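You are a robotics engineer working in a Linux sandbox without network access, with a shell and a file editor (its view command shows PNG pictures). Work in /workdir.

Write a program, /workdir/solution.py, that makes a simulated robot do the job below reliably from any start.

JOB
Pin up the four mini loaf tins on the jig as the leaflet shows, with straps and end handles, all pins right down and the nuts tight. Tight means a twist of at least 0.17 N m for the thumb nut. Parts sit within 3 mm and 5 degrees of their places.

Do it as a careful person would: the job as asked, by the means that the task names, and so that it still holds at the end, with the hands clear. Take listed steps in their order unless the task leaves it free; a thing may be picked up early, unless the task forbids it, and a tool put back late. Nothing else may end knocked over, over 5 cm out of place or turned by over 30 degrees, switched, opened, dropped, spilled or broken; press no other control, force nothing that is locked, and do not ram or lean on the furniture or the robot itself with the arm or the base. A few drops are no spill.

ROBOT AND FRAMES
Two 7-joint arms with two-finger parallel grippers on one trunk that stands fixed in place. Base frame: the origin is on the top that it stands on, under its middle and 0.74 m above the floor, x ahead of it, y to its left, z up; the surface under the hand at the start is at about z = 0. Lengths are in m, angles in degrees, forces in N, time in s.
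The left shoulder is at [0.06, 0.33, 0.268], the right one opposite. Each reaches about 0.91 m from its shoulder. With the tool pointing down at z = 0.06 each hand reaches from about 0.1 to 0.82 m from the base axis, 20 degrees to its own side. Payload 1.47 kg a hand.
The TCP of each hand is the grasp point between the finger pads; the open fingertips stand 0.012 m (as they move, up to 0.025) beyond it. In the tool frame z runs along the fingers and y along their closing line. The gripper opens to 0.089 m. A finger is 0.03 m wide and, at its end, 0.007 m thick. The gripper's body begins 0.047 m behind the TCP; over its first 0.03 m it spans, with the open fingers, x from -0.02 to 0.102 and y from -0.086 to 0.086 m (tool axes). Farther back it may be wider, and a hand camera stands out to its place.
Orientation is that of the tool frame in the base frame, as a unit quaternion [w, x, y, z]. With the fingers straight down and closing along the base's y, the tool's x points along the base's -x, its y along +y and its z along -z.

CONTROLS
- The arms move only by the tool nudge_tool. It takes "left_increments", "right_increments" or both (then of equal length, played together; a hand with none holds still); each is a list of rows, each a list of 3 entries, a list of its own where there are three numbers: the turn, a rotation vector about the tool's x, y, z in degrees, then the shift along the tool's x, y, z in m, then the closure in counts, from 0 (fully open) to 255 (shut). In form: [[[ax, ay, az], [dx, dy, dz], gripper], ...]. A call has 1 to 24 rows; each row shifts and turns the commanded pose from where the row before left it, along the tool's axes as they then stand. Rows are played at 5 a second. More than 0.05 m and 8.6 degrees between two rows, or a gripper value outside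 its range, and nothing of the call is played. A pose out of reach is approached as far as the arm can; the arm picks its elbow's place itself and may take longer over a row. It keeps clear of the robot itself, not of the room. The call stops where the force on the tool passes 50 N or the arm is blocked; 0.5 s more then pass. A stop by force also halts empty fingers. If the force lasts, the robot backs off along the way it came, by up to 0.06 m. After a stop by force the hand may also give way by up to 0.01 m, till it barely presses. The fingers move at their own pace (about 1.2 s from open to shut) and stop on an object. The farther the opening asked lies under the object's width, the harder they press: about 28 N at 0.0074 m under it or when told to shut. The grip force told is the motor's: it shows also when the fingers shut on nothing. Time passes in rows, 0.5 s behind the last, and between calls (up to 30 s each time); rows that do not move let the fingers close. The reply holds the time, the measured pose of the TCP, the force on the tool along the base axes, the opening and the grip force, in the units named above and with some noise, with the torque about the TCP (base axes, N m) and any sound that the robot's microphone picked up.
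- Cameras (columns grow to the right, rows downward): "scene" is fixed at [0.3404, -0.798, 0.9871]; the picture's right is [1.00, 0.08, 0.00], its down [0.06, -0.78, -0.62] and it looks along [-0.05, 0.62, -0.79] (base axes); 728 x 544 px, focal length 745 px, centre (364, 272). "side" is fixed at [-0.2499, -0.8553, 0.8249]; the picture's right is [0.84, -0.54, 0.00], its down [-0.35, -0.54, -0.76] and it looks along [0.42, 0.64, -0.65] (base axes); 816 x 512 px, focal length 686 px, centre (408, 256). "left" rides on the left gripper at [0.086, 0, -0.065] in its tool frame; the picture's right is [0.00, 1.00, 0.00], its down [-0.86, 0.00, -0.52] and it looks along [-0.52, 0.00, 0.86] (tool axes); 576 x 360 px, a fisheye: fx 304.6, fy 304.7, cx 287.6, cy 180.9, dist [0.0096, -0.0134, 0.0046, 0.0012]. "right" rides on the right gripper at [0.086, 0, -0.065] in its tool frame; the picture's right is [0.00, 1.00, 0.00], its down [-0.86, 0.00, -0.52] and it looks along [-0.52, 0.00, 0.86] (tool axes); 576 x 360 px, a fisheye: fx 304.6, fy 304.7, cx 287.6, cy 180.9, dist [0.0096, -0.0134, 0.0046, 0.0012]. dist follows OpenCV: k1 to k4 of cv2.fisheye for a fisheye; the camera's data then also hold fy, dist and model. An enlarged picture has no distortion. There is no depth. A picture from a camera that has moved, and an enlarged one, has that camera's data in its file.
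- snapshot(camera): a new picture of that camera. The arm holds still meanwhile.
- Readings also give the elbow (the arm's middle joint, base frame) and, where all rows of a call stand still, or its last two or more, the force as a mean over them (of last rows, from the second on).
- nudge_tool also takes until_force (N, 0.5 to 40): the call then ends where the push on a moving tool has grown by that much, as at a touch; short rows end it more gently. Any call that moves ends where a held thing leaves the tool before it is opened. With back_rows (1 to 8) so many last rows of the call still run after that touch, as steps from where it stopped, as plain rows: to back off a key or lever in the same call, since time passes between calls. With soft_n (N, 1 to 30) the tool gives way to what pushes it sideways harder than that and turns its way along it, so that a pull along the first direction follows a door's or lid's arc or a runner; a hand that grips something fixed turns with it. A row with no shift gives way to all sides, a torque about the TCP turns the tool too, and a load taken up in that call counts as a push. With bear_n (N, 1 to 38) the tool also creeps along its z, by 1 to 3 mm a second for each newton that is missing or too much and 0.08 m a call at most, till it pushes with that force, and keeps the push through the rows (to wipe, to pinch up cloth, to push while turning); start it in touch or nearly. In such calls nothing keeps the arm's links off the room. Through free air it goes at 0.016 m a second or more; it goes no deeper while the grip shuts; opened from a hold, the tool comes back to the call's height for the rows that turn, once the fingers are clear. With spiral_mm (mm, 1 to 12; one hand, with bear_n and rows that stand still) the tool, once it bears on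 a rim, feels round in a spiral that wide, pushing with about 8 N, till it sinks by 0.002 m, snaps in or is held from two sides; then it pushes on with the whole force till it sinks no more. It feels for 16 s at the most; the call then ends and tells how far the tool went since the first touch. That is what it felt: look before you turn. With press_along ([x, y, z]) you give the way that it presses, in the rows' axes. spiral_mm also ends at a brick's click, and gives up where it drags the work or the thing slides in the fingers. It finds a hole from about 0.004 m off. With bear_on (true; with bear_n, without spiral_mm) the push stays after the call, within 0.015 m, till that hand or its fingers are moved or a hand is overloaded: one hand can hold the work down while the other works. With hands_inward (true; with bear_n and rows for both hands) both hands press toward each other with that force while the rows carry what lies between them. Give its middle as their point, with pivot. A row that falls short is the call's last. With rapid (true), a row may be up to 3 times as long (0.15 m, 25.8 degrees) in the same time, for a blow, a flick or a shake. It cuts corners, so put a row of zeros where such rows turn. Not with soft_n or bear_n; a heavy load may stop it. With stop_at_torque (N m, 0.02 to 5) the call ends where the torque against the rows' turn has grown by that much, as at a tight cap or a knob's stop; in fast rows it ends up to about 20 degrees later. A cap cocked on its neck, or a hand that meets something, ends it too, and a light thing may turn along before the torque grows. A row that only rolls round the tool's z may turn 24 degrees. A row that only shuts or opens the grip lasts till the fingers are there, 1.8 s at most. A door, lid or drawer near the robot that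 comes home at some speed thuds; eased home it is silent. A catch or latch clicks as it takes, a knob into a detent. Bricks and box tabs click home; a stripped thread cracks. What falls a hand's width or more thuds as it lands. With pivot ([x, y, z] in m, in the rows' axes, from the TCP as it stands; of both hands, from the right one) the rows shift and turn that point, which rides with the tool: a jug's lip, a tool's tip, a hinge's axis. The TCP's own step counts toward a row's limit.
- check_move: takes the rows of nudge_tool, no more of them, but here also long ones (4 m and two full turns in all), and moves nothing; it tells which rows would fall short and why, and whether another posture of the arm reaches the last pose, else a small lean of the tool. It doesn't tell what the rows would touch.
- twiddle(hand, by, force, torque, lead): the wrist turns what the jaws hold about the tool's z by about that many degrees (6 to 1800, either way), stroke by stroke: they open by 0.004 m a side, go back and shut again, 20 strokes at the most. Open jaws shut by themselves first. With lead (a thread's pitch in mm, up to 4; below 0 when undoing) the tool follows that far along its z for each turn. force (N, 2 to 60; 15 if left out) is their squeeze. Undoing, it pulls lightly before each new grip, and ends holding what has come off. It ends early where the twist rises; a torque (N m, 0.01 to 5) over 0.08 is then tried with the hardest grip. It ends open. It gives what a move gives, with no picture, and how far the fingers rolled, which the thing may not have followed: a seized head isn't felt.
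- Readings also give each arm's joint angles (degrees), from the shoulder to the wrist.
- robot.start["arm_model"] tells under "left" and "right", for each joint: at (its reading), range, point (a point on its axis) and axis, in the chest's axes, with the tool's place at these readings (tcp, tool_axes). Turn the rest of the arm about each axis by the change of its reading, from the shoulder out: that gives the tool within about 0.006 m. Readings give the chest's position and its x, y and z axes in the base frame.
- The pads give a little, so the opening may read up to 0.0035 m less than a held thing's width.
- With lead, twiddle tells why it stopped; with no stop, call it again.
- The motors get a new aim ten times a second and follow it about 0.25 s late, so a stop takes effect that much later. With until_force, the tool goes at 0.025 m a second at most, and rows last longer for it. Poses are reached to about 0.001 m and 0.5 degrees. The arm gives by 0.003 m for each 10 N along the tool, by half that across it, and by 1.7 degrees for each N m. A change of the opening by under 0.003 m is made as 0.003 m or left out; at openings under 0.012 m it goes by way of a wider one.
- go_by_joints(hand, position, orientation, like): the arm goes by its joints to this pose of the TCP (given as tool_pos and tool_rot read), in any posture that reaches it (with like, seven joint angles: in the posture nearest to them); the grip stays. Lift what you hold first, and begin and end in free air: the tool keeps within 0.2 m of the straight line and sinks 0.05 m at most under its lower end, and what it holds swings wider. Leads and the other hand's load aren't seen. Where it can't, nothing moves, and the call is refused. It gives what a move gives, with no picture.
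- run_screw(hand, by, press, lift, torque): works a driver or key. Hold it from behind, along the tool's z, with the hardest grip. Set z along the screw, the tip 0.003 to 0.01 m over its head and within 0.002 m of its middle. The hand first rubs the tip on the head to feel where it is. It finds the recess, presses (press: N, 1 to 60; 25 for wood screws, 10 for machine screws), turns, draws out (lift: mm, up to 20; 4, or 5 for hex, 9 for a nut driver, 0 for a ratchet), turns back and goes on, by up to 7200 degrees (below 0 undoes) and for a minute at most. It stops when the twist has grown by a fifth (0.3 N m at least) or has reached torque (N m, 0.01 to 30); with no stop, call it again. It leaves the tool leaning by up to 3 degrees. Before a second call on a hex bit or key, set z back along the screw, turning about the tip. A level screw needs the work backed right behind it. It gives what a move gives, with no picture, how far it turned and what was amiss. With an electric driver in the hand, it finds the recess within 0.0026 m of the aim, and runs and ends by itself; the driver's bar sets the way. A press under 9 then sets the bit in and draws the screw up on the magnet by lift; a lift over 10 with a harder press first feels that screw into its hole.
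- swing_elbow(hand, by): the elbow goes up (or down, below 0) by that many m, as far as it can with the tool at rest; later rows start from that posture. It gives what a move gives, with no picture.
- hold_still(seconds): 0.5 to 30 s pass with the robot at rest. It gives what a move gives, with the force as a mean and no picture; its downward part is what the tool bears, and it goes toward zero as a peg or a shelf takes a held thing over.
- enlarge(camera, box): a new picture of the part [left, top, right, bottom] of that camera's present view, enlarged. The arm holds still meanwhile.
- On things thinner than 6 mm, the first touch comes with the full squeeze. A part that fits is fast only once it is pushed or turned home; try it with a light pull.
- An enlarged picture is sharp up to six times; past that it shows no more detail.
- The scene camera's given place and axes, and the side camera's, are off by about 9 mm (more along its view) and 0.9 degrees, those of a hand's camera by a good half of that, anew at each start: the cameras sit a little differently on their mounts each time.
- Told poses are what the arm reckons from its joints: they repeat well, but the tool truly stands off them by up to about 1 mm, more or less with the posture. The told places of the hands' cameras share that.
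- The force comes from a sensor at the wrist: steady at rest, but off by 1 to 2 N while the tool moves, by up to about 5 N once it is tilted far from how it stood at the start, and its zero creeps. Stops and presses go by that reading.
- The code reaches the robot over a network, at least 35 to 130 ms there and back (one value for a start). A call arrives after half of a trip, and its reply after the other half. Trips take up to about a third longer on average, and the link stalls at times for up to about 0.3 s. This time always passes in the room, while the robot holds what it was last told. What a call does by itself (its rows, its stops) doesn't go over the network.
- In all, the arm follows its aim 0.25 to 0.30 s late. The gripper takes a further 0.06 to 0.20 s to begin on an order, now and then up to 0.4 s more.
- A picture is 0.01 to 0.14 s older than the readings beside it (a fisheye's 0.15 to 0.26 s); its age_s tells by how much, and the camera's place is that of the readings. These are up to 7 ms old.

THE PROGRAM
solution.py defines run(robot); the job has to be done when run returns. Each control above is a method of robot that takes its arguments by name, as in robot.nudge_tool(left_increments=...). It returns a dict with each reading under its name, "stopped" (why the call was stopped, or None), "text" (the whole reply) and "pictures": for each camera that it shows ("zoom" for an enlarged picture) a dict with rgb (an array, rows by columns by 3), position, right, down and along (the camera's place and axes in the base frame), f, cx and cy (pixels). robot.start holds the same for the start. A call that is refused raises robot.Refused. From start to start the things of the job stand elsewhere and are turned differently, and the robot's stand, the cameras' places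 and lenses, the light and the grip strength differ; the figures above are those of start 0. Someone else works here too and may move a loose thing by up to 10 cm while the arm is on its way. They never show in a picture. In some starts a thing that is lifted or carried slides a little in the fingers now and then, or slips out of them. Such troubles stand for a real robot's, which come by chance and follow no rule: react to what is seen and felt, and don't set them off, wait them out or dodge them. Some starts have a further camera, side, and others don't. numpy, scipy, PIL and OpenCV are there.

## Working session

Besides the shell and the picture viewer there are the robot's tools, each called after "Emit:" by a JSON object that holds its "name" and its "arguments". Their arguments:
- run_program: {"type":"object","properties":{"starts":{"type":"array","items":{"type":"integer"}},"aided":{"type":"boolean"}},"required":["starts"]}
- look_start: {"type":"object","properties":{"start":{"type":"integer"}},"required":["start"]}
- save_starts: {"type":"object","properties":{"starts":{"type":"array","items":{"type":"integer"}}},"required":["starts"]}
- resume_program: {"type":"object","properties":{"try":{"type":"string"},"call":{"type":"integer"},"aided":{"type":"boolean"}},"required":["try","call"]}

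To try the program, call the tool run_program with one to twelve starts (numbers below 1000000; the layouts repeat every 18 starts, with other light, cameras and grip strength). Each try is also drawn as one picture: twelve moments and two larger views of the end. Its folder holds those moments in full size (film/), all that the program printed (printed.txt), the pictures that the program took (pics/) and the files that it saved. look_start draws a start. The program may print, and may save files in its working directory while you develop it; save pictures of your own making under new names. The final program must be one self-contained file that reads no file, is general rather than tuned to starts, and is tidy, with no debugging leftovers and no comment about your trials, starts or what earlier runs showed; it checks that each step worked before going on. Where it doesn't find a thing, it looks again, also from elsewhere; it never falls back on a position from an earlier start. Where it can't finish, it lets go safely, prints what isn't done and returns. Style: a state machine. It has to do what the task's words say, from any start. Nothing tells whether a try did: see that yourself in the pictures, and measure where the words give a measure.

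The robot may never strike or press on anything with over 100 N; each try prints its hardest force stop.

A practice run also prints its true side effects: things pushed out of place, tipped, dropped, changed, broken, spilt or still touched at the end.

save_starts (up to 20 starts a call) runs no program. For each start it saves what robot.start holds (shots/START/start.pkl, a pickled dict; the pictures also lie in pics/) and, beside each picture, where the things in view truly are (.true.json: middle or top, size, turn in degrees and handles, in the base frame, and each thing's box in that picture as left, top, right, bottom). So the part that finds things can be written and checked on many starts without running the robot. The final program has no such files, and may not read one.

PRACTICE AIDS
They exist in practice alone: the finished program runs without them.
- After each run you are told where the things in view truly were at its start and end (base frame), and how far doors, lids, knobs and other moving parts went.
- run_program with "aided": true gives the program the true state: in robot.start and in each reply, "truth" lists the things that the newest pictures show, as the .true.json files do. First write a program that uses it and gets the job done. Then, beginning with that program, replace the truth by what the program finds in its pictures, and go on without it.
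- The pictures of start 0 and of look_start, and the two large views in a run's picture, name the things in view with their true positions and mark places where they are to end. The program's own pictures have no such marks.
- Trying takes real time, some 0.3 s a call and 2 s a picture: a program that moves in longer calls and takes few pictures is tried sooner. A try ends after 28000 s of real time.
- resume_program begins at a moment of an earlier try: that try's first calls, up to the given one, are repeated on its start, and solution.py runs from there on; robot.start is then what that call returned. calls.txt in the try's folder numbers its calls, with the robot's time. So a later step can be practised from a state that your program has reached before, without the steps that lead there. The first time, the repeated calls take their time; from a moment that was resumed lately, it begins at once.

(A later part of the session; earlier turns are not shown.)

```bash
cd /workdir; cat src/30_hand.py src/40_jig.py
```

```text
# ---------------------------------------------------------------------------
# One arm with its gripper and camera
# ---------------------------------------------------------------------------

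OPEN = 0.089
WRIST = (0, 0, -0.25)


class Hand:
    def __init__(self, robot, side):
        self.robot = robot
        self.side = side
        self.reading = robot.start
        self.lens = robot.start["pictures"][side]
        self.arm = Arm(robot.start, side)
        self.shoulder = self.arm.points[0, :2]
        self.mount = CAMERA_MOUNT
        self.jig = None
        self.closure = self.counts(self.read("width"))
        self.adopt()

    # -- readings ------------------------------------------------------------

    def read(self, name):
        return self.reading[f"{self.side}_{name}"]

    def measured(self):
        w, x, y, z = self.read("tool_rot")
        return pose(self.read("tool_pos"), Rotation.from_quat([x, y, z, w]).as_rotvec(degrees=True))

    def radius(self, place):
        return np.linalg.norm(place[:2, 3] - self.shoulder)

    def heading(self, place):
        return bearing(place[:2, 3] - self.shoulder)

    def twist(self, tool):
        """Roughly the last joint's angle that a tool pose needs."""
        return wrap(yaw_of(tool) - self.heading(tool))

    def twist_now(self):
        joint = self.read("joint angles")[6] * (1 if self.side == "left" else -1)
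        return joint + wrap(self.twist(self.aim) - joint)

    # -- paths ---------------------------------------------------------------

    def path(self, stops, step, turn_step, start=None):
        """Poses through the stops, in steps of at most these sizes."""
        poses = []
        start, twist = (self.aim, self.twist_now()) if start is None else (start, self.twist(start))
        for goal in stops:
            turn = wrap(yaw_of(goal) - yaw_of(start))
            swing = wrap(self.heading(goal) - self.heading(start))
            if abs(twist + turn - swing) > 180 and abs(turn) + abs(swing) > 25:
                turn -= 360 * np.sign(twist + turn - swing)
            twist += turn - swing
            poses += self.leg(start, goal, turn, step, turn_step)
            start = goal
        return poses or [start]

    def leg(self, start, goal, turn, step, turn_step):
        """Near the bench the TCP goes straight, higher up the wrist; both go round the arm's own foot."""
        pivot = WRIST if min(start[2, 3], goal[2, 3]) > 0.155 else (0, 0, 0)
        axes = pose(turn=turn_of(start))
        lean = turn_of(inverse(flat(0, 0, 0, turn) @ axes) @ goal)
        first, last = (apply(end, pivot)[:2] - self.shoulder for end in (start, goal))
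        least = min(np.linalg.norm(first), np.linalg.norm(last), 0.27 if pivot is WRIST else 0.15)
        swing = wrap(bearing(last) - bearing(first))

        def between(share):
            tool = flat(0, 0, 0, share * turn) @ axes @ pose(turn=share * lean)
            point = first + share * (last - first)
            radius = max(np.linalg.norm(point), least)
            heading = np.radians(bearing(point) if abs(swing) < (100 if pivot is WRIST else 160) else bearing(first) + share * swing)
            point = radius * np.array([np.cos(heading), np.sin(heading)])
            return shifted(tool, *(self.shoulder + point - apply(tool, pivot)[:2]),
                           start[2, 3] + share * (goal[2, 3] - start[2, 3]))

        track = np.array([between(share)[:3, 3] for share in np.linspace(0, 1, 9)])
        length = 8 * np.linalg.norm(np.diff(track, axis=0), axis=1).max()
        count = int(np.ceil(max(length / step, (abs(turn) + np.linalg.norm(lean)) / turn_step) - 1e-6))
        return [between((k + 1) / count) for k in range(count)]

    def rows(self, poses):
        steps = [inverse(a) @ b for a, b in zip([self.aim] + poses, poses)]
        return [[turn_of(s).tolist(), s[:3, 3].tolist(), self.closure] for s in steps]

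    def reaches(self, stops):
        """Asks the robot whether the arm gets through these poses."""
        for coarseness in (1, 1.5, 2.2):
            poses = self.path(stops, 0.12 * coarseness, 50 * coarseness)
            if len(poses) <= 24:
                try:
                    reply = self.robot.check_move(**{f"{self.side}_increments": self.rows(poses)})
                except self.robot.Refused:
                    return False
                return "fall short" not in reply["text"]
        return False

    # -- moves ---------------------------------------------------------------

    def play(self, poses, **options):
        """Plays poses as rows and keeps track of the commanded pose; returns
        why the robot stopped, or None."""
        for first in range(0, len(poses), 24):
            batch, start = poses[first:first + 24], self.aim
            self.reading = self.robot.nudge_tool(
                **{f"{self.side}_increments": self.rows(batch)}, **options)
            stopped, measured = self.reading["stopped"], self.measured()
            if "out of reach" in self.reading["text"] and np.linalg.norm((batch[-1] - measured)[:3, 3]) > 0.003:
                stopped = stopped or "out of reach"
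            way = batch[-1][:3, 3] - start[:3, 3]
            if stopped and "row's line" in stopped and np.linalg.norm(way[:2]) < 0.003:
                share = np.clip((measured[2, 3] - start[2, 3]) / (way[2] + 1e-9), 0, 1)
                self.aim = at_height(batch[min(int(share * len(batch)), len(batch) - 1)], measured[2, 3])
            elif stopped or "bear_n" in options or "soft_n" in options:
                self.adopt()
            else:
                self.aim = batch[-1]
            if stopped:
                return stopped
        return None

    def adopt(self):
        """Takes the measured pose for the commanded one until a free move tells better."""
        self.aim, self.samples = self.measured(), 0

    def move(self, *stops, step=0.04, settle=0):
        """A move through free air."""
        poses = self.path(stops, step, 8.0)
        length = np.linalg.norm((poses[-1] - self.aim)[:3, 3])
        stopped = self.play(poses + poses[-1:] * settle)
        error = inverse(self.aim) @ self.measured()
        miss = max(np.linalg.norm(error[:3, 3]) / (0.004 + 0.01 * length), np.linalg.norm(turn_of(error)) / 2)
        if stopped or miss > (1 if self.samples else 3):
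            self.adopt()
            raise Setback(f"the {self.side} arm did not get there ({stopped or 'it fell short'})")
        # The joints move in small steps; averaging finds the commanded pose.
        self.samples = min(self.samples + 1, 5)
        trust = 1 if length > 0.15 else 1 / min(self.samples, 2)
        self.aim = self.aim @ pose(trust * error[:3, 3], turn_of(error) / self.samples)

    def raise_elbow(self):
        """Brings the elbow back over the line from the shoulder to the wrist."""
        points = self.arm.forward(np.array(self.read("joint angles")))[0]
        line_of_arm = points[5, :2] - self.shoulder
        across = np.array([-line_of_arm[1], line_of_arm[0]]) / np.linalg.norm(line_of_arm)
        if abs((points[3, :2] - self.shoulder) @ across) > 0.04:
            try:
                self.reading = self.robot.swing_elbow(hand=self.side, by=0.2)
            except self.robot.Refused:
                pass

    def feel(self, goal, force, step=0.003):
        """Moves straight until a touch; returns how far short of the goal it ended."""
        self.play(self.path([goal], step, 2.0), until_force=force)
        return np.linalg.norm(goal[:3, 3] - self.aim[:3, 3])

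    def bear(self, force, rows, way=(), **options):
        """Presses straight down with a steady force, at rest and then along a way."""
        self.play([self.aim] * rows + list(way), bear_n=force,
                  press_along=(-self.aim[2, :3]).tolist(), **options)

    def twiddle(self, torque):
        """Turns a nut on, stroke by stroke; returns whether it got tight."""
        try:
            self.reading = self.robot.twiddle(hand=self.side, by=1800, lead=1.0, torque=torque, force=15)
        except self.robot.Refused:
            self.reading = self.robot.hold_still(seconds=0.5)
        self.closure = self.counts(self.read("width"))
        self.adopt()
        return "rose to the torque" in (self.reading["stopped"] or "")

    # -- fingers -------------------------------------------------------------

    @staticmethod
    def counts(opening):
        return int(np.clip(round((0.0892 - opening) / 0.000352), 0, 255))

    def open_to(self, opening):
        if self.closure != self.counts(opening):
            self.closure = self.counts(opening)
            self.play([self.aim])

    def shut(self):
        self.closure = 255
        self.play([self.aim])

    def holds(self, width):
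        return self.closure == 255 and abs(self.read("width") - width) < min(0.6 * width, 0.002 + 0.05 * width)

    def is_empty(self):
        return self.closure < 255 or self.read("width") < 0.001

    # -- camera --------------------------------------------------------------

    def view_of(self, picture):
        axes = np.eye(4)
        axes[:3, :3] = np.stack([picture["right"], picture["down"], picture["along"]], -1)
        tool = pose(self.read("tool_pos"), turn_of(axes @ inverse(CAMERA_MOUNT)))
        return View(picture, tool, self.mount, self.read("width"))

    def snapshot(self):
        return self.view_of(self.robot.snapshot(camera=self.side)["pictures"][self.side])

    def look(self, points, margin=12):
        """An enlarged picture that takes in the given points."""
        pixels = project(self.lens, apply(inverse(self.measured() @ self.mount), points))
        size = np.array(self.lens["rgb"].shape[1::-1])
        low, high = np.clip(pixels.min(0) - margin, 0, size), np.clip(pixels.max(0) + margin, 0, size)
        side = np.minimum(max(*(high - low), 100), size)
        corner = np.clip((low + high - side) / 2, 0, size - side)
        box = [int(v) for v in (*corner, *(corner + side))]
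        return self.view_of(self.robot.enlarge(camera=self.side, box=box)["pictures"]["zoom"])


# ---------------------------------------------------------------------------
# The jig.  Its frame lies on the bench under its middle: x across it, away
# from the robot, y along it.
# ---------------------------------------------------------------------------

FORMER_TOP = 0.057
FORMERS = (-0.117, -0.039, 0.039, 0.117)
ROWS = (-0.032, 0.032)
STUDS = (-0.176, 0.176)
FORMER_HOLES = np.array([(x, y, FORMER_TOP) for y in FORMERS for x in ROWS])
FORMER_HOLE_RADIUS = 0.0028


def spot_jig(view):
    """The jig's rough pose from its row of bright wooden blocks: (pose, match)."""
    step = 0.004
    x, y = np.meshgrid(np.arange(-0.06, 0.061, step), np.arange(-0.2, 0.201, step))
    pattern = np.zeros(x.shape, np.float32)
    for middle, half in [(f, 0.019) for f in FORMERS] + [(s, 0.013) for s in STUDS]:
        pattern[(abs(y - middle) <= half) & (abs(x) <= 0.047)] = 1
    pattern = cv2.GaussianBlur(pattern, (0, 0), 1)
    best = None, -1
    for yaw in range(-90, 90, 2):
        colours, points, seen = view.plan(flat(*view.eye[:2], FORMER_TOP, yaw), 0.6, 0.6, step)
        glow = np.exp(colours[..., 0] / 2) * (colours[..., 1] + colours[..., 2])
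        glow = np.where(seen, glow, np.median(glow[seen])).astype(np.float32)
        match = cv2.matchTemplate(glow, pattern, cv2.TM_CCOEFF_NORMED)
        match[cv2.matchTemplate(np.float32(seen), np.ones_like(pattern), cv2.TM_CCORR)
              < 0.9 * pattern.size] = 0
        row, column = np.unravel_index(match.argmax(), match.shape)
        if match[row, column] > best[1]:
            middle = points[row + pattern.shape[0] // 2, column + pattern.shape[1] // 2]
            best = flat(*middle[:2], 0, yaw), match[row, column]
    return best


def sight_former_holes(view, jig, reach):
    """The formers' holes in a picture, as (place on the jig, pixel) pairs."""
    sightings = []
    for hole in FORMER_HOLES:
        point = apply(jig, hole)
        if view.shows(view.pixels(point), 8) and clear_of_fingers(view, point):
            place, score = locate(view, circle(0, 0, 0, FORMER_HOLE_RADIUS), pose(point), reach)
            if score > 0.7:
                sightings.append((hole, view.pixels(place[:3, 3])))
    return sightings


def clear_of_fingers(view, points):
    """Whether the lines of sight to points pass the fingers."""
    eye, opening = apply(inverse(view.tool), view.eye), view.opening
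    rays = apply(inverse(view.tool), points) - eye
    x, y, z = np.moveaxis(eye + np.linspace(0.3, 1, 30).reshape(-1, *[1] * rays.ndim) * rays, -1, 0)
    tip = fingertip_reach(opening)
    thickness = 0.009 + np.clip(tip - 0.02 - z, 0, 0.03)
    return ~((abs(x) < 0.017) & (z < tip + 0.001)
             & (abs(y) > opening / 2 - 0.001) & (abs(y) < opening / 2 + thickness)).any(0)


def solve_mount(shots, jig):
    """The camera's true mount and the jig's pose from sightings of its holes:
    (mount, jig, typical misfit)."""
    spread = np.array([0.006] * 3 + [0.8] * 3 + [0.03, 0.03, 5])

    def unpack(values):
        v = values * spread
        return pose(v[:3]) @ CAMERA_MOUNT @ pose(turn=v[3:6]), jig @ flat(*v[6:8], 0, v[8])

    def misfits(values):
        mount, place = unpack(values)
        result = []
        for view, sightings in shots:
            holes, pixels = (np.array(column) for column in zip(*sightings))
            points = apply(inverse(view.tool @ mount) @ place, holes)
            result.append(((project(view.lens, points) - pixels) * points[:, 2:] / view.lens["f"]).ravel())
        return np.concatenate(result)

    values = np.zeros(len(spread))
    for loss in ("soft_l1", "cauchy"):
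        values = least_squares(lambda v: np.r_[misfits(v) / 0.0002, v], values, loss=loss, f_scale=3.0).x
    return (*unpack(values), np.percentile(abs(misfits(values)), 80))
```

```bash
cd /workdir; cat src/45_parts.py src/50_seeing.py
```

```text
# ---------------------------------------------------------------------------
# The parts.  A part's frame has z up, as it sits on the jig, from the face that
# it rests on there; x runs along a flat part's length.
# ---------------------------------------------------------------------------

FINGER_HALF_WIDTH = 0.015
FINGERTIP = 0.025


@dataclass(eq=False)
class Kind:
    name: str
    half: tuple             # half length and half width of its top face
    top: float              # height of that face
    tint: tuple             # the mix of colour channels that sets it off from wood
    rest: float             # its height where it is laid out
    supply: tuple           # where on the bench, from the jig, the search begins
    opening: float          # of the fingers that go round it
    width: float            # of the fingers that hold it
    hover: float            # distance from which it is looked at before the grip
    depth: float            # how far it goes down into or over its seat
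    cruise: float           # height at which it is carried over the bench

    def lowest(self, place):
        return apply(place, self.hull)[:, 2].min()

    def highest(self, place):
        return apply(place, self.hull)[:, 2].max()

    def sunk(self, place):
        """Whether it stands with a shank in a hole."""
        return place[2, 2] > 0.95 and self.hull[:, 2].min() < 0

    def footing(self, place):
        """The height of what a part in this pose rests on."""
        return place[2, 3] if self.sunk(place) else self.lowest(place)

    def on_table(self, lean):
        attitude = pose(turn=(0, lean, 0))
        return shifted(attitude, z=-self.lowest(attitude))

    def centre(self, place):
        return apply(place, self.middle)


@dataclass(eq=False)
class Flat(Kind):
    """A part made of sheet."""
    period: int             # turn after which it looks the same
    outline: np.ndarray     # edges seen from above; those of weight 1 tell it apart
    tips: list              # where the fingertips may go, the best first
    tilts: tuple            # how the fingers may lean
    leans: list             # (roll, pitch) with which it may lie against things

    def __post_init__(self):
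        self.middle, self.pinched = (0, 0, self.top), self.tips[0]
        self.hull = np.array([(u * self.half[0], v * self.half[1], z) for u in np.linspace(-1, 1, 5)
                              for v in (-1, 1) for z in (0, self.outline[:, 2].max())])

    def edges(self, place, eye, held):
        return self.outline

    def distance(self, points):
        x, y, z = points.T
        return np.maximum(np.maximum(abs(x) - self.half[0], abs(y) - self.half[1]) - 0.06 * self.top,
                          z - self.hull[:, 2].max())

    def overlap(self, a, b):
        return (abs((inverse(a) @ b)[:2, 3]) < 1.7 * np.array(self.half)).all()

    def attitudes(self, yaw, astray):
        return [flat(0, 0, 0, yaw + turn) @ pose(turn=(*lean, 0)) for turn in range(0, self.period, 180)
                for lean in [(0, 0)] + self.leans * astray]

    def spread(self, place, loose):
        return np.array([0.003, 0.003, 0.004 * loose, 5 * loose, 5 * loose, 3])

    def grips(self, part):
        """(effort, the part's pose, the tool's pose in its frame) for each way to take it."""
        for tip, facing, tilt in product(self.tips, (0, 180), self.tilts):
            yield (abs(tilt) / 40 + (tip != self.tips[0]), part,
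                   fingers_down(tip, facing, tilt) @ pose((0.009 * np.sign(tilt), 0, -FINGERTIP)))


@dataclass(eq=False)
class Round(Kind):
    """A turned part with a head."""
    profile: list           # cylinders (low, high, radius), the head first
    bulge: float            # how far the head's flanks stand out beyond its rims
    bore: float             # radius of a hole along its axis, or 0
    bite: float             # how far the fingertips go past the head's middle
    socket: tuple           # height and radius of the hole that shows its seat
    lying: float            # its lean when it lies on its side

    period = 45

    def __post_init__(self):
        self.middle = self.pinched = (0, 0, np.mean(self.profile[0][:2]))
        self.hull = np.vstack([circle(0, 0, z, radius, 8, start=-22.5)[:, :3]
                               for low, high, radius in self.profile for z in (low, high)])

    def edges(self, place, eye, held):
        """The rims and flanks that show from an eye point."""
        eye = apply(inverse(place), eye)
        profile = [part for part in self.profile if held or part[0] >= 0 or not self.sunk(place)]
        side = np.cross((0, 0, 1), eye) / np.hypot(*eye[:2])
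        slant = np.hypot(*eye[:2]) / np.linalg.norm(eye)
        edges = []
        for index, (low, high, radius) in enumerate(profile):
            weight, girth = (1, 0.5, 0.6, 0.6)[index], radius + self.bulge * (index < 2)
            edges += [line(flank + (0, 0, low + 0.001), flank + (0, 0, high - 0.001),
                           round(slant * (high - low) / 0.0012), weight)
                      for flank in (girth * side, -girth * side)]
            edges += [circle(0, 0, z, radius, 28, weight) for z in (low, high) if radius > 0.003]
        edges = np.vstack(edges)
        edges = edges[self.passing(edges[:, :3], eye, profile) > -0.0003]
        if self.bore and slant < 0.9:
            edges = np.vstack([edges, circle(0, 0, self.top * (eye[2] > 0), self.bore, 20, 0.9)])
        return edges

    def distance(self, points, profile=None):
        radial, z = np.hypot(points[..., 0], points[..., 1]), points[..., 2]
        return np.min([np.max([radial - radius, low - z, z - high], 0)
                       for low, high, radius in profile or self.profile], 0)

    def passing(self, points, eye, profile):
        """How closely the lines of sight through points pass the part."""
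        along = np.linspace(-0.04, 0.04, 81)[:, None, None] * eye / np.linalg.norm(eye)
        return self.distance(points + along, profile).min(0)

    def overlap(self, a, b):
        return np.linalg.norm((self.centre(a) - self.centre(b))[:2]) < 1.55 * self.half[0]

    def attitudes(self, yaw, astray):
        ways = [*product(range(0, 360, 15), {90, self.lying}), (0, 180),
                *product(range(0, 360, 24), (24, 42, 60, 110, 130))]
        return [flat(0, 0, 0, turn) @ pose(turn=(0, lean, 0)) for turn, lean in [(0, 0)] + ways * astray]

    def needs_prop(self, place):
        """Whether it could not stay in a pose without leaning on something."""
        lean = np.degrees(np.arccos(np.clip(place[2, 2], -1, 1)))
        return min(abs(lean - steady) for steady in (0, self.lying, 90, 180)) > 8

    def spread(self, place, loose):
        height = 0.003 * loose
        if abs(place[2, 2]) > 0.95:
            return np.array([0.003, 0.003, height, 5 * loose, 5 * loose, 0])
        if self.needs_prop(place):
            return np.array([0.002, 0.002, 0.002, 10, 10, 0])
        return np.array([height, 0.003, 0.003, 8, 12 * loose, 0])

    def grips(self, part):
        """(effort, the part's pose, the tool's pose in its frame) for each way to take it.
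        A part that must be stood up is taken aslant, in a corner of the pads."""
        centre, upright = self.centre(part), part[2, 2] > 0.95
        if abs(part[2, 2]) > 0.95:
            facings = range(0, 360, 45)
        else:
            facings = bearing(part[:3, 2]) + np.array([0, 180])
        room = centre[2] - self.footing(part) - 0.0007
        bite = self.bite if upright else 0.0045
        holds = [(0, 0), (15, None), (-15, None)]
        if not upright:
            holds += [(0, -0.009), (0, 0.009), (35, None), (45, None), (55, None)]
        for facing in facings:
            for tilt, aside in holds:
                if aside is None:
                    sine, cosine = abs(np.sin(np.radians(tilt))), np.cos(np.radians(tilt))
                    aside = np.sign(tilt) * np.clip(FINGER_HALF_WIDTH - (room - bite * cosine) / sine, 0, 0.0115)
                tool = fingers_down(centre, facing, tilt) @ pose((aside, 0, bite - FINGERTIP))
                frame = part @ flat(0, 0, 0, bearing(tool[:3, 1] @ part[:3, :3]) - 90)
                yield abs(tilt) / 60 + 20 * abs(aside), frame, inverse(frame) @ tool


def holes(places, z, radius):
    return np.vstack([circle(x, 0, z, radius) for x in places])


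def long_edge(half_x, y, z, count=12):
    return line((0.004 - half_x, y, z), (half_x - 0.004, y, z), count, 0.05)


def end_edges(half_x, low_y, high_y, z):
    return np.vstack([line((x, low_y + 0.004, z), (x, high_y - 0.004, z), 6, 0.05)
                      for x in (-half_x, half_x)])


def leans(rolls, pitches):
    return ([(sign * roll, 0) for roll in rolls for sign in (-1, 1)]
            + [(0, sign * pitch) for pitch in pitches for sign in (-1, 1)])


GREY = (0, -1, -1)

TIN = Flat(
    "tin", half=(0.051, 0.023), top=0.042, tint=GREY, rest=0.0, supply=(-0.03, 0.3),
    opening=0.063, width=0.05, hover=0.07, depth=0.04, cruise=0.05, period=180,
    outline=np.vstack([holes(ROWS, 0.042, 0.0024), end_edges(0.051, -0.023, 0.023, 0.041),
                       long_edge(0.051, -0.023, 0.041), long_edge(0.051, 0.023, 0.041)]),
    tips=[(x, 0, 0.021) for x in (0, 0.022, -0.022)], tilts=(0, 15, -15, 30, -30),
    leans=leans((15, 30), (10, 20, 30)))
STRAP = Flat(
    "strap", half=(0.189, 0.01), top=0.0025, tint=GREY, rest=0.0142, supply=(0.14, 0),
    opening=0.028, width=0.02, hover=0.06, depth=0.021, cruise=0.03, period=180,
    outline=np.vstack([holes(FORMERS, 0.0025, 0.0024), holes(STUDS, 0.0025, 0.0033),
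                       end_edges(0.189, -0.01, 0.01, 0.0025),
                       long_edge(0.189, -0.01, 0.0025, 48), long_edge(0.189, 0.01, 0.0025, 48)]),
    tips=[(x, y, -0.0027) for x in (0, 0.078, -0.078) for y in (0, 0.002, -0.002)],
    tilts=(0,), leans=leans((), (3,)))
PIN = Round(
    "pin", half=(0.007, 0.007), top=0.02, tint=(0, 1, -0.3), rest=0.025, supply=(-0.04, -0.29),
    opening=0.024, width=0.0137, hover=0.04, depth=0.02, cruise=0.053,
    profile=[(0.0072, 0.0198, 0.0064), (0.0002, 0.0072, 0.0063), (-0.0165, 0, 0.002), (-0.02, -0.0165, 0.0012)],
    bulge=0.0003, bore=0, bite=0.008, socket=(0.0, 0.0024), lying=90)
HANDLE = Flat(                          # its lip stands on the +y side
    "end handle", half=(0.048, 0.016), top=0.0025, tint=GREY, rest=0.0, supply=(0.15, -0.3),
    opening=0.016, width=0.0023, hover=0.06, depth=0.018, cruise=0.04, period=360,
    outline=np.vstack([holes(ROWS, 0.0025, 0.0033), end_edges(0.048, -0.013, 0.019, 0.0025),
                       long_edge(0.048, -0.013, 0.0025), long_edge(0.041, 0.0178, 0.017)]),
    tips=[(0, 0.0178, 0.006)], tilts=(0, 15, -15), leans=leans((15, 30), (10, 20)))
NUT = Round(
    "thumb nut", half=(0.013, 0.013), top=0.027, tint=(0, -1, 1), rest=0.004, supply=(-0.04, -0.33),
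    opening=0.038, width=0.0247, hover=0.04, depth=0.009, cruise=0.04,
    profile=[(0.0163, 0.0267, 0.0123), (0, 0.0163, 0.0075)],
    bulge=0, bore=0.0032, bite=0.0027, socket=(-0.006, 0.0033), lying=73)

# The leaflet's steps: each part with its seat on the jig.
STEPS = ([(TIN, flat(0, y, 0.018)) for y in FORMERS]
         + [(STRAP, flat(x, 0, 0.06, 90)) for x in ROWS]
         + [(PIN, flat(x, y, 0.0625)) for y in FORMERS for x in ROWS]
         + [(HANDLE, flat(0, y, 0.0625, 0 if y > 0 else 180)) for y in STUDS]
         + [(NUT, flat(x, y, 0.071)) for y in STUDS for x in ROWS])
NUT_TRAVEL = 0.0063     # from set on to tight
NUT_TORQUE = 0.25


# ---------------------------------------------------------------------------
# Seeing the parts
# ---------------------------------------------------------------------------


def in_sight(view, kind, place, held=False):
    """The samples of a part's outline that the picture shows past the fingers."""
    outline = kind.edges(place, view.eye, held)
    points = apply(place, outline[:, :3])
    return outline[view.shows(view.pixels(points), 4) & clear_of_fingers(view, points)]


def colouring(view, kind, place):
    """How well a turned part's colour fills its outline and ends there, from 0 to 1."""
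    grid = shifts(0.021, 0.0015)[:, :3, 3]
    points = kind.centre(place) + grid @ view.camera[:3, :3].T
    points = points[view.shows(view.pixels(points)) & clear_of_fingers(view, points)]
    distance = kind.passing(*(apply(inverse(place), p) for p in (points, view.eye)), kind.profile[:2])
    tint = view.colours(points) @ kind.tint
    inside, ring = tint[distance < -0.0007], tint[(distance > 0.0012) & (distance < 0.004)]
    if min(len(inside), len(ring)) < 10:
        return 0.0
    high, low = np.median(inside), np.median(ring)
    agreement = np.mean(inside > low + 0.3 * (high - low)) - np.mean(ring > low + 0.6 * (high - low))
    return max(agreement, 0) * np.clip((high - low) / 0.25, 0, 1)


def likeness(view, kind, place, held=False):
    """Support for a part: each group of its edges must show."""
    outline = in_sight(view, kind, place, held)
    weights, counts = np.unique(outline[:, 6], return_counts=True)
    if counts[weights == 1].sum() < (8 if held else 14):
        return 0.0
    blur = 1.2 * np.clip(round(0.0003 / view.pixel_size(place[:3, 3])), 1, 3)
    scores = [support(view, outline[outline[:, 6] == weight], place, blur) for weight in weights[counts >= 6]]
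    score = min(np.mean(scores), 1.25 * min(scores))
    if isinstance(kind, Round) and not held:
        return np.sqrt(max(score, 0)) * colouring(view, kind, place)
    return score


def glimpses(view, kind, astray):
    """Rough middles and headings of the patches that have a part's colour and size.
    A flat part that is astray may lie on its like, where only its edges show."""
    square = isinstance(kind, Flat)
    step, margin = (0.003 if square else 0.002), 0.008
    height = (0.012 if astray else kind.rest) + kind.middle[2]
    above = view.eye[2] - height
    middle = view.eye[:2] + 0.5 * above * view.camera[:2, 2] / max(-view.camera[2, 2], 0.5)
    reach = np.clip(1.3 * above, 0.2, 0.42)
    colours, points, seen = view.plan(flat(*middle, height), reach, reach, step)
    tint = colours @ np.float32(kind.tint)
    tint = np.clip(np.where(seen, tint - np.median(tint[seen]), 0), -0.1, 0.6).astype(np.float32)
    field = np.float32(edge_field(colours, 0.7, 0.03) * seen[..., None])
    count = int((np.hypot(*kind.half) + margin) / step)
    x, y = np.meshgrid(*[np.arange(-count, count + 1) * step] * 2)
    yaws = np.arange(0, 180, np.degrees(0.008 / kind.half[0])) if square else [0.0]

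    def mean(image, mask):
        return cv2.filter2D(image, -1, np.float32(mask / mask.sum()))

    by_colour, by_edges = [], []
    for yaw in yaws:
        u, v, _ = np.moveaxis(apply(flat(0, 0, 0, -yaw), np.stack([x, y, 0 * x], -1)), -1, 0)
        ends, sides = abs(u) - kind.half[0], abs(v) - kind.half[1]
        outside = np.maximum(ends, sides) if square else np.hypot(u, v) - kind.half[0]
        masks = outside <= 0, (outside > 0) & (outside <= margin)
        on_face, on_rim = (mean(tint, mask) for mask in masks)
        variance = sum(mean(tint ** 2, mask) for mask in masks) / 2 - (on_face + on_rim) ** 2 / 4
        by_colour.append((on_face - on_rim) / 2 / np.sqrt(np.maximum(variance, 0) + 0.05 ** 2))
        if square and astray:
            along = field @ np.float32([np.cos(np.radians(2 * yaw)), np.sin(np.radians(2 * yaw))])
            rim = abs(outside) < 0.6 * step
            by_edges.append(np.min([mean(along, rim & (ends > sides))]
                                   + [mean(-along, rim & (ends < sides) & (v * side > 0)) for side in (-1, 1)], 0))
    return [(points[row, column], yaws[matches[:, row, column].argmax()])
            for matches, most in ((np.array(by_colour), 24), (np.array(by_edges), 8)) if len(matches)
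            for row, column in peaks(matches.max(0), 0.4, 2 * int(kind.half[1] / step) + 1)[:most]]


def resting_poses(view, kind, point, yaw, bench, astray):
    """The poses in which a part might rest with its middle seen at a point: as
    it is laid out or, if parts are astray, any way up on whatever is there."""
    poses = []
    for attitude in kind.attitudes(yaw, astray):
        for level in bench.levels if astray else [kind.rest]:
            middle = kind.centre(attitude)
            height = level + middle[2] - kind.footing(attitude)
            seen = point + (view.eye - point) * (height - point[2]) / (view.eye[2] - point[2])
            place = pose(seen - middle) @ attitude
            on_its_block = kind is PIN and level == kind.rest and lean_of(place) < 10
            if not astray or (kind.sunk(place) == on_its_block and bench.bears(apply(place, kind.hull), level)
                              and bench.holds_up(kind, place, 0.008)):
                poses.append(place)
    return poses


def sift(view, kind, outline, starts, spread, seed):
    """A pose near the starts whose outline follows the picture's edges.  The best
    of many random tries are varied again and again, by less and less."""
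    random, middle = np.random.default_rng(seed), pose(kind.middle)
    groups = [outline[outline[:, 6] == weight] for weight in np.unique(outline[:, 6])]
    best = np.array(starts) @ middle
    for scale in (1, 0.7, 0.5, 0.35, 0.25, 0.15):
        steps = random.normal(size=(2500, 6)) * spread * scale
        tries = best[random.integers(len(best), size=len(steps))] @ pose(steps[:, :3], steps[:, 3:])
        blur = 1.2 * np.clip(round(0.0015 * scale / view.pixel_size(best[0, :3, 3])), 1, 8)
        scores = sum(support(view, group[::1 + len(group) // 36], tries @ inverse(middle), blur) for group in groups)
        sight = view.eye - tries[:, :3, 3]
        edge_on = (sight * tries[:, :3, 2]).sum(1) < 0.2 * np.linalg.norm(sight, axis=1)
        best = tries[np.argsort(edge_on * isinstance(kind, Flat) - scores)[:80]]
    return best[0] @ inverse(middle)


def refine(view, kind, start, spread, reach=0.0012, held=False):
    """A part's exact pose close to a given one: (pose, likeness)."""
    outline = in_sight(view, kind, start, held)
    if len(outline) < 20:
        return start, 0.0
    found = fit(view, outline, start, spread, reach)
    return found, likeness(view, kind, found, held)


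def pin_down(view, kind, starts, reach, bench=None):
    """A resting part's exact pose near one of the expected ones: (pose, likeness).
    With a bench, the part may lean on what is there; of two poses that fit alike,
    the plainer one wins."""
    size, loose = view.pixel_size(starts[0][:3, 3]), bench is not None
    step = max(1.3 * size, reach / (5 if len(starts) > 2 else 9))
    blur = 1.2 * np.clip(round(step / size), 1, 4)
    arcs = np.arange(-int(reach / step), int(reach / step) + 1) * step if isinstance(kind, Flat) else [0]
    leads = []
    for start in starts:
        outline = in_sight(view, kind, start)
        if len(outline) >= 20:
            tries = np.vstack([shifts(reach, step) @ start @ flat(0, 0, 0, np.degrees(arc / kind.half[0]))
                               for arc in arcs])
            scores = support(view, outline[::1 + len(outline) // 70], tries, blur)
            leads.append((scores.max(), tries[scores.argmax()]))
    leads = [lead for _, lead in sorted(leads, key=lambda entry: -entry[0])[:8]]
    if loose and isinstance(kind, Flat):
        spread = (0.005, 0.005, 0.005, 5, *[0.25 / kind.half[0]] * 2)
        leads += [sift(view, kind, kind.outline, starts, spread, seed) for seed in range(3)]
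    best = starts[0], 0.0
    for lead in leads:
        oddness = loose * (lead[2, 2] < 0.99999) * (0.05 if isinstance(kind, Flat) else 0.03)
        looseness = 0.07 if isinstance(kind, Flat) else 0.12
        for freedom in range(1 + loose):
            lead, score = refine(view, kind, lead, kind.spread(lead, freedom), max(1.2 * step, 0.0007))
            if not loose or (bench.holds_up(kind, lead, 0.005)
                             and not (isinstance(kind, Round) and in_line(view, kind, bench.seated(kind), kind.centre(lead)))):
                doubt = oddness + max(looseness * freedom, 0.08 * (isinstance(kind, Round) and kind.needs_prop(lead)))
                best = max(best, (lead, score - doubt), key=lambda entry: entry[1])
    return best


def looks_like_metal(view, kind, place):
    """Whether a flat part's face in a wide picture is greyer than the bench."""
    face = [(u * kind.half[0], v * kind.half[1], kind.top) for u in np.linspace(-0.8, 0.8, 9) for v in (-0.5, 0.5)]
    wood = np.percentile(view.channels[::8, ::8] @ GREY, 25)
    return np.median(view.colours(apply(place, face)) @ GREY) > wood + 0.14


def in_line(view, kind, places, point):
    """Whether the line of sight to a point meets a part in any of these poses."""
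    ray = (point - view.eye) / np.linalg.norm(point - view.eye)
    for place in places:
        reach = (kind.centre(place) - view.eye) @ ray + np.linspace(-0.03, 0.03, 41) * isinstance(kind, Round)
        if kind.distance(apply(inverse(place), view.eye + reach[:, None] * ray)).min() < 0.002:
            return True
    return False


def spot(view, kind, bench, closer=None):
    """The loose parts of a kind that a picture shows.  Parts that are astray are
    made out in enlarged pictures, which `closer` takes."""
    astray = closer is not None
    seated = bench.seated(kind)
    found = [(place, 1.0) for place in seated]

    def distinct(least):
        parts = []
        for place, score in sorted(found, key=lambda entry: -entry[1]):
            if score > least and not any(kind.overlap(other, place) for other in parts):
                parts.append(place)
        return parts

    for point, yaw in glimpses(view, kind, astray):
        sure = distinct(0.8)
        if len(sure) == sum(other is kind for other, _ in STEPS):
            break
        if view.shows(view.pixels(point), 12) and bench.in_range(point) and not in_line(view, kind, sure, point):
            plain = resting_poses(view, kind, point, yaw, bench, False)
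            place, score = plain[0], 0.0
            if not astray:
                place, score = pin_down(view, kind, plain, 0.008)
            elif looks_like_metal(view, kind, place) if isinstance(kind, Flat) else colouring(view, kind, place) > 0.3:
                starts = resting_poses(view, kind, point, yaw, bench, True) or plain
                place, score = pin_down(closer(place, 0.028), kind, starts, 0.008, bench)
            if isinstance(kind, Round) or looks_like_metal(view, kind, place):
                found.append((place, score))
    return distinct(0.64)[len(seated):]


def in_grip(view, kind, expected):
    """A held part's pose, which may have slid between the pads: (pose, likeness)."""
    swivel = 0.1 / kind.half[0] * isinstance(kind, Flat)
    spread = (0.002, 0.0007, 0.002, 1, 2, swivel)
    near, outline = refine(view, kind, expected, spread, held=True), in_sight(view, kind, expected, True)
    if near[1] > 0.85 or len(outline) < 20:
        return near
    sunk = [shifted(expected, z=-depth) for depth in np.arange(0, 0.0121, 0.001)]
    leads = [sunk[support(view, outline, np.array(sunk), 2.4).argmax()]]
    leads += [sift(view, kind, outline, sunk, (0.005, 0.0007, 0.002, 1, 6, swivel), seed) for seed in range(3)]
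    fits = [near] + [refine(view, kind, lead, spread, held=True) for lead in leads]
    doubts = [0, 0.03] + [0.1 if isinstance(kind, Flat) else 0.2] * 3
    return max(zip(fits, doubts), key=lambda entry: entry[0][1] - entry[1])[0]


def sight_socket(view, kind, seat):
    """The seat shifted onto the hole that a pin or a nut goes to, where that shows."""
    height, radius = kind.socket
    hole = shifted(seat, z=height)
    sight = view.eye - hole[:3, 3]
    if sight[2] < 0.5 * np.linalg.norm(sight):
        return seat
    hole = flat(*hole[:3, 3], bearing(sight))
    found, score = locate(view, circle(0, 0, 0, radius, 24, 1, -110, 220), hole, 0.002)
    return shifted(seat, *(found - hole)[:2, 3]) if score > 0.6 and gap(found, hole) < 0.0025 else seat
```

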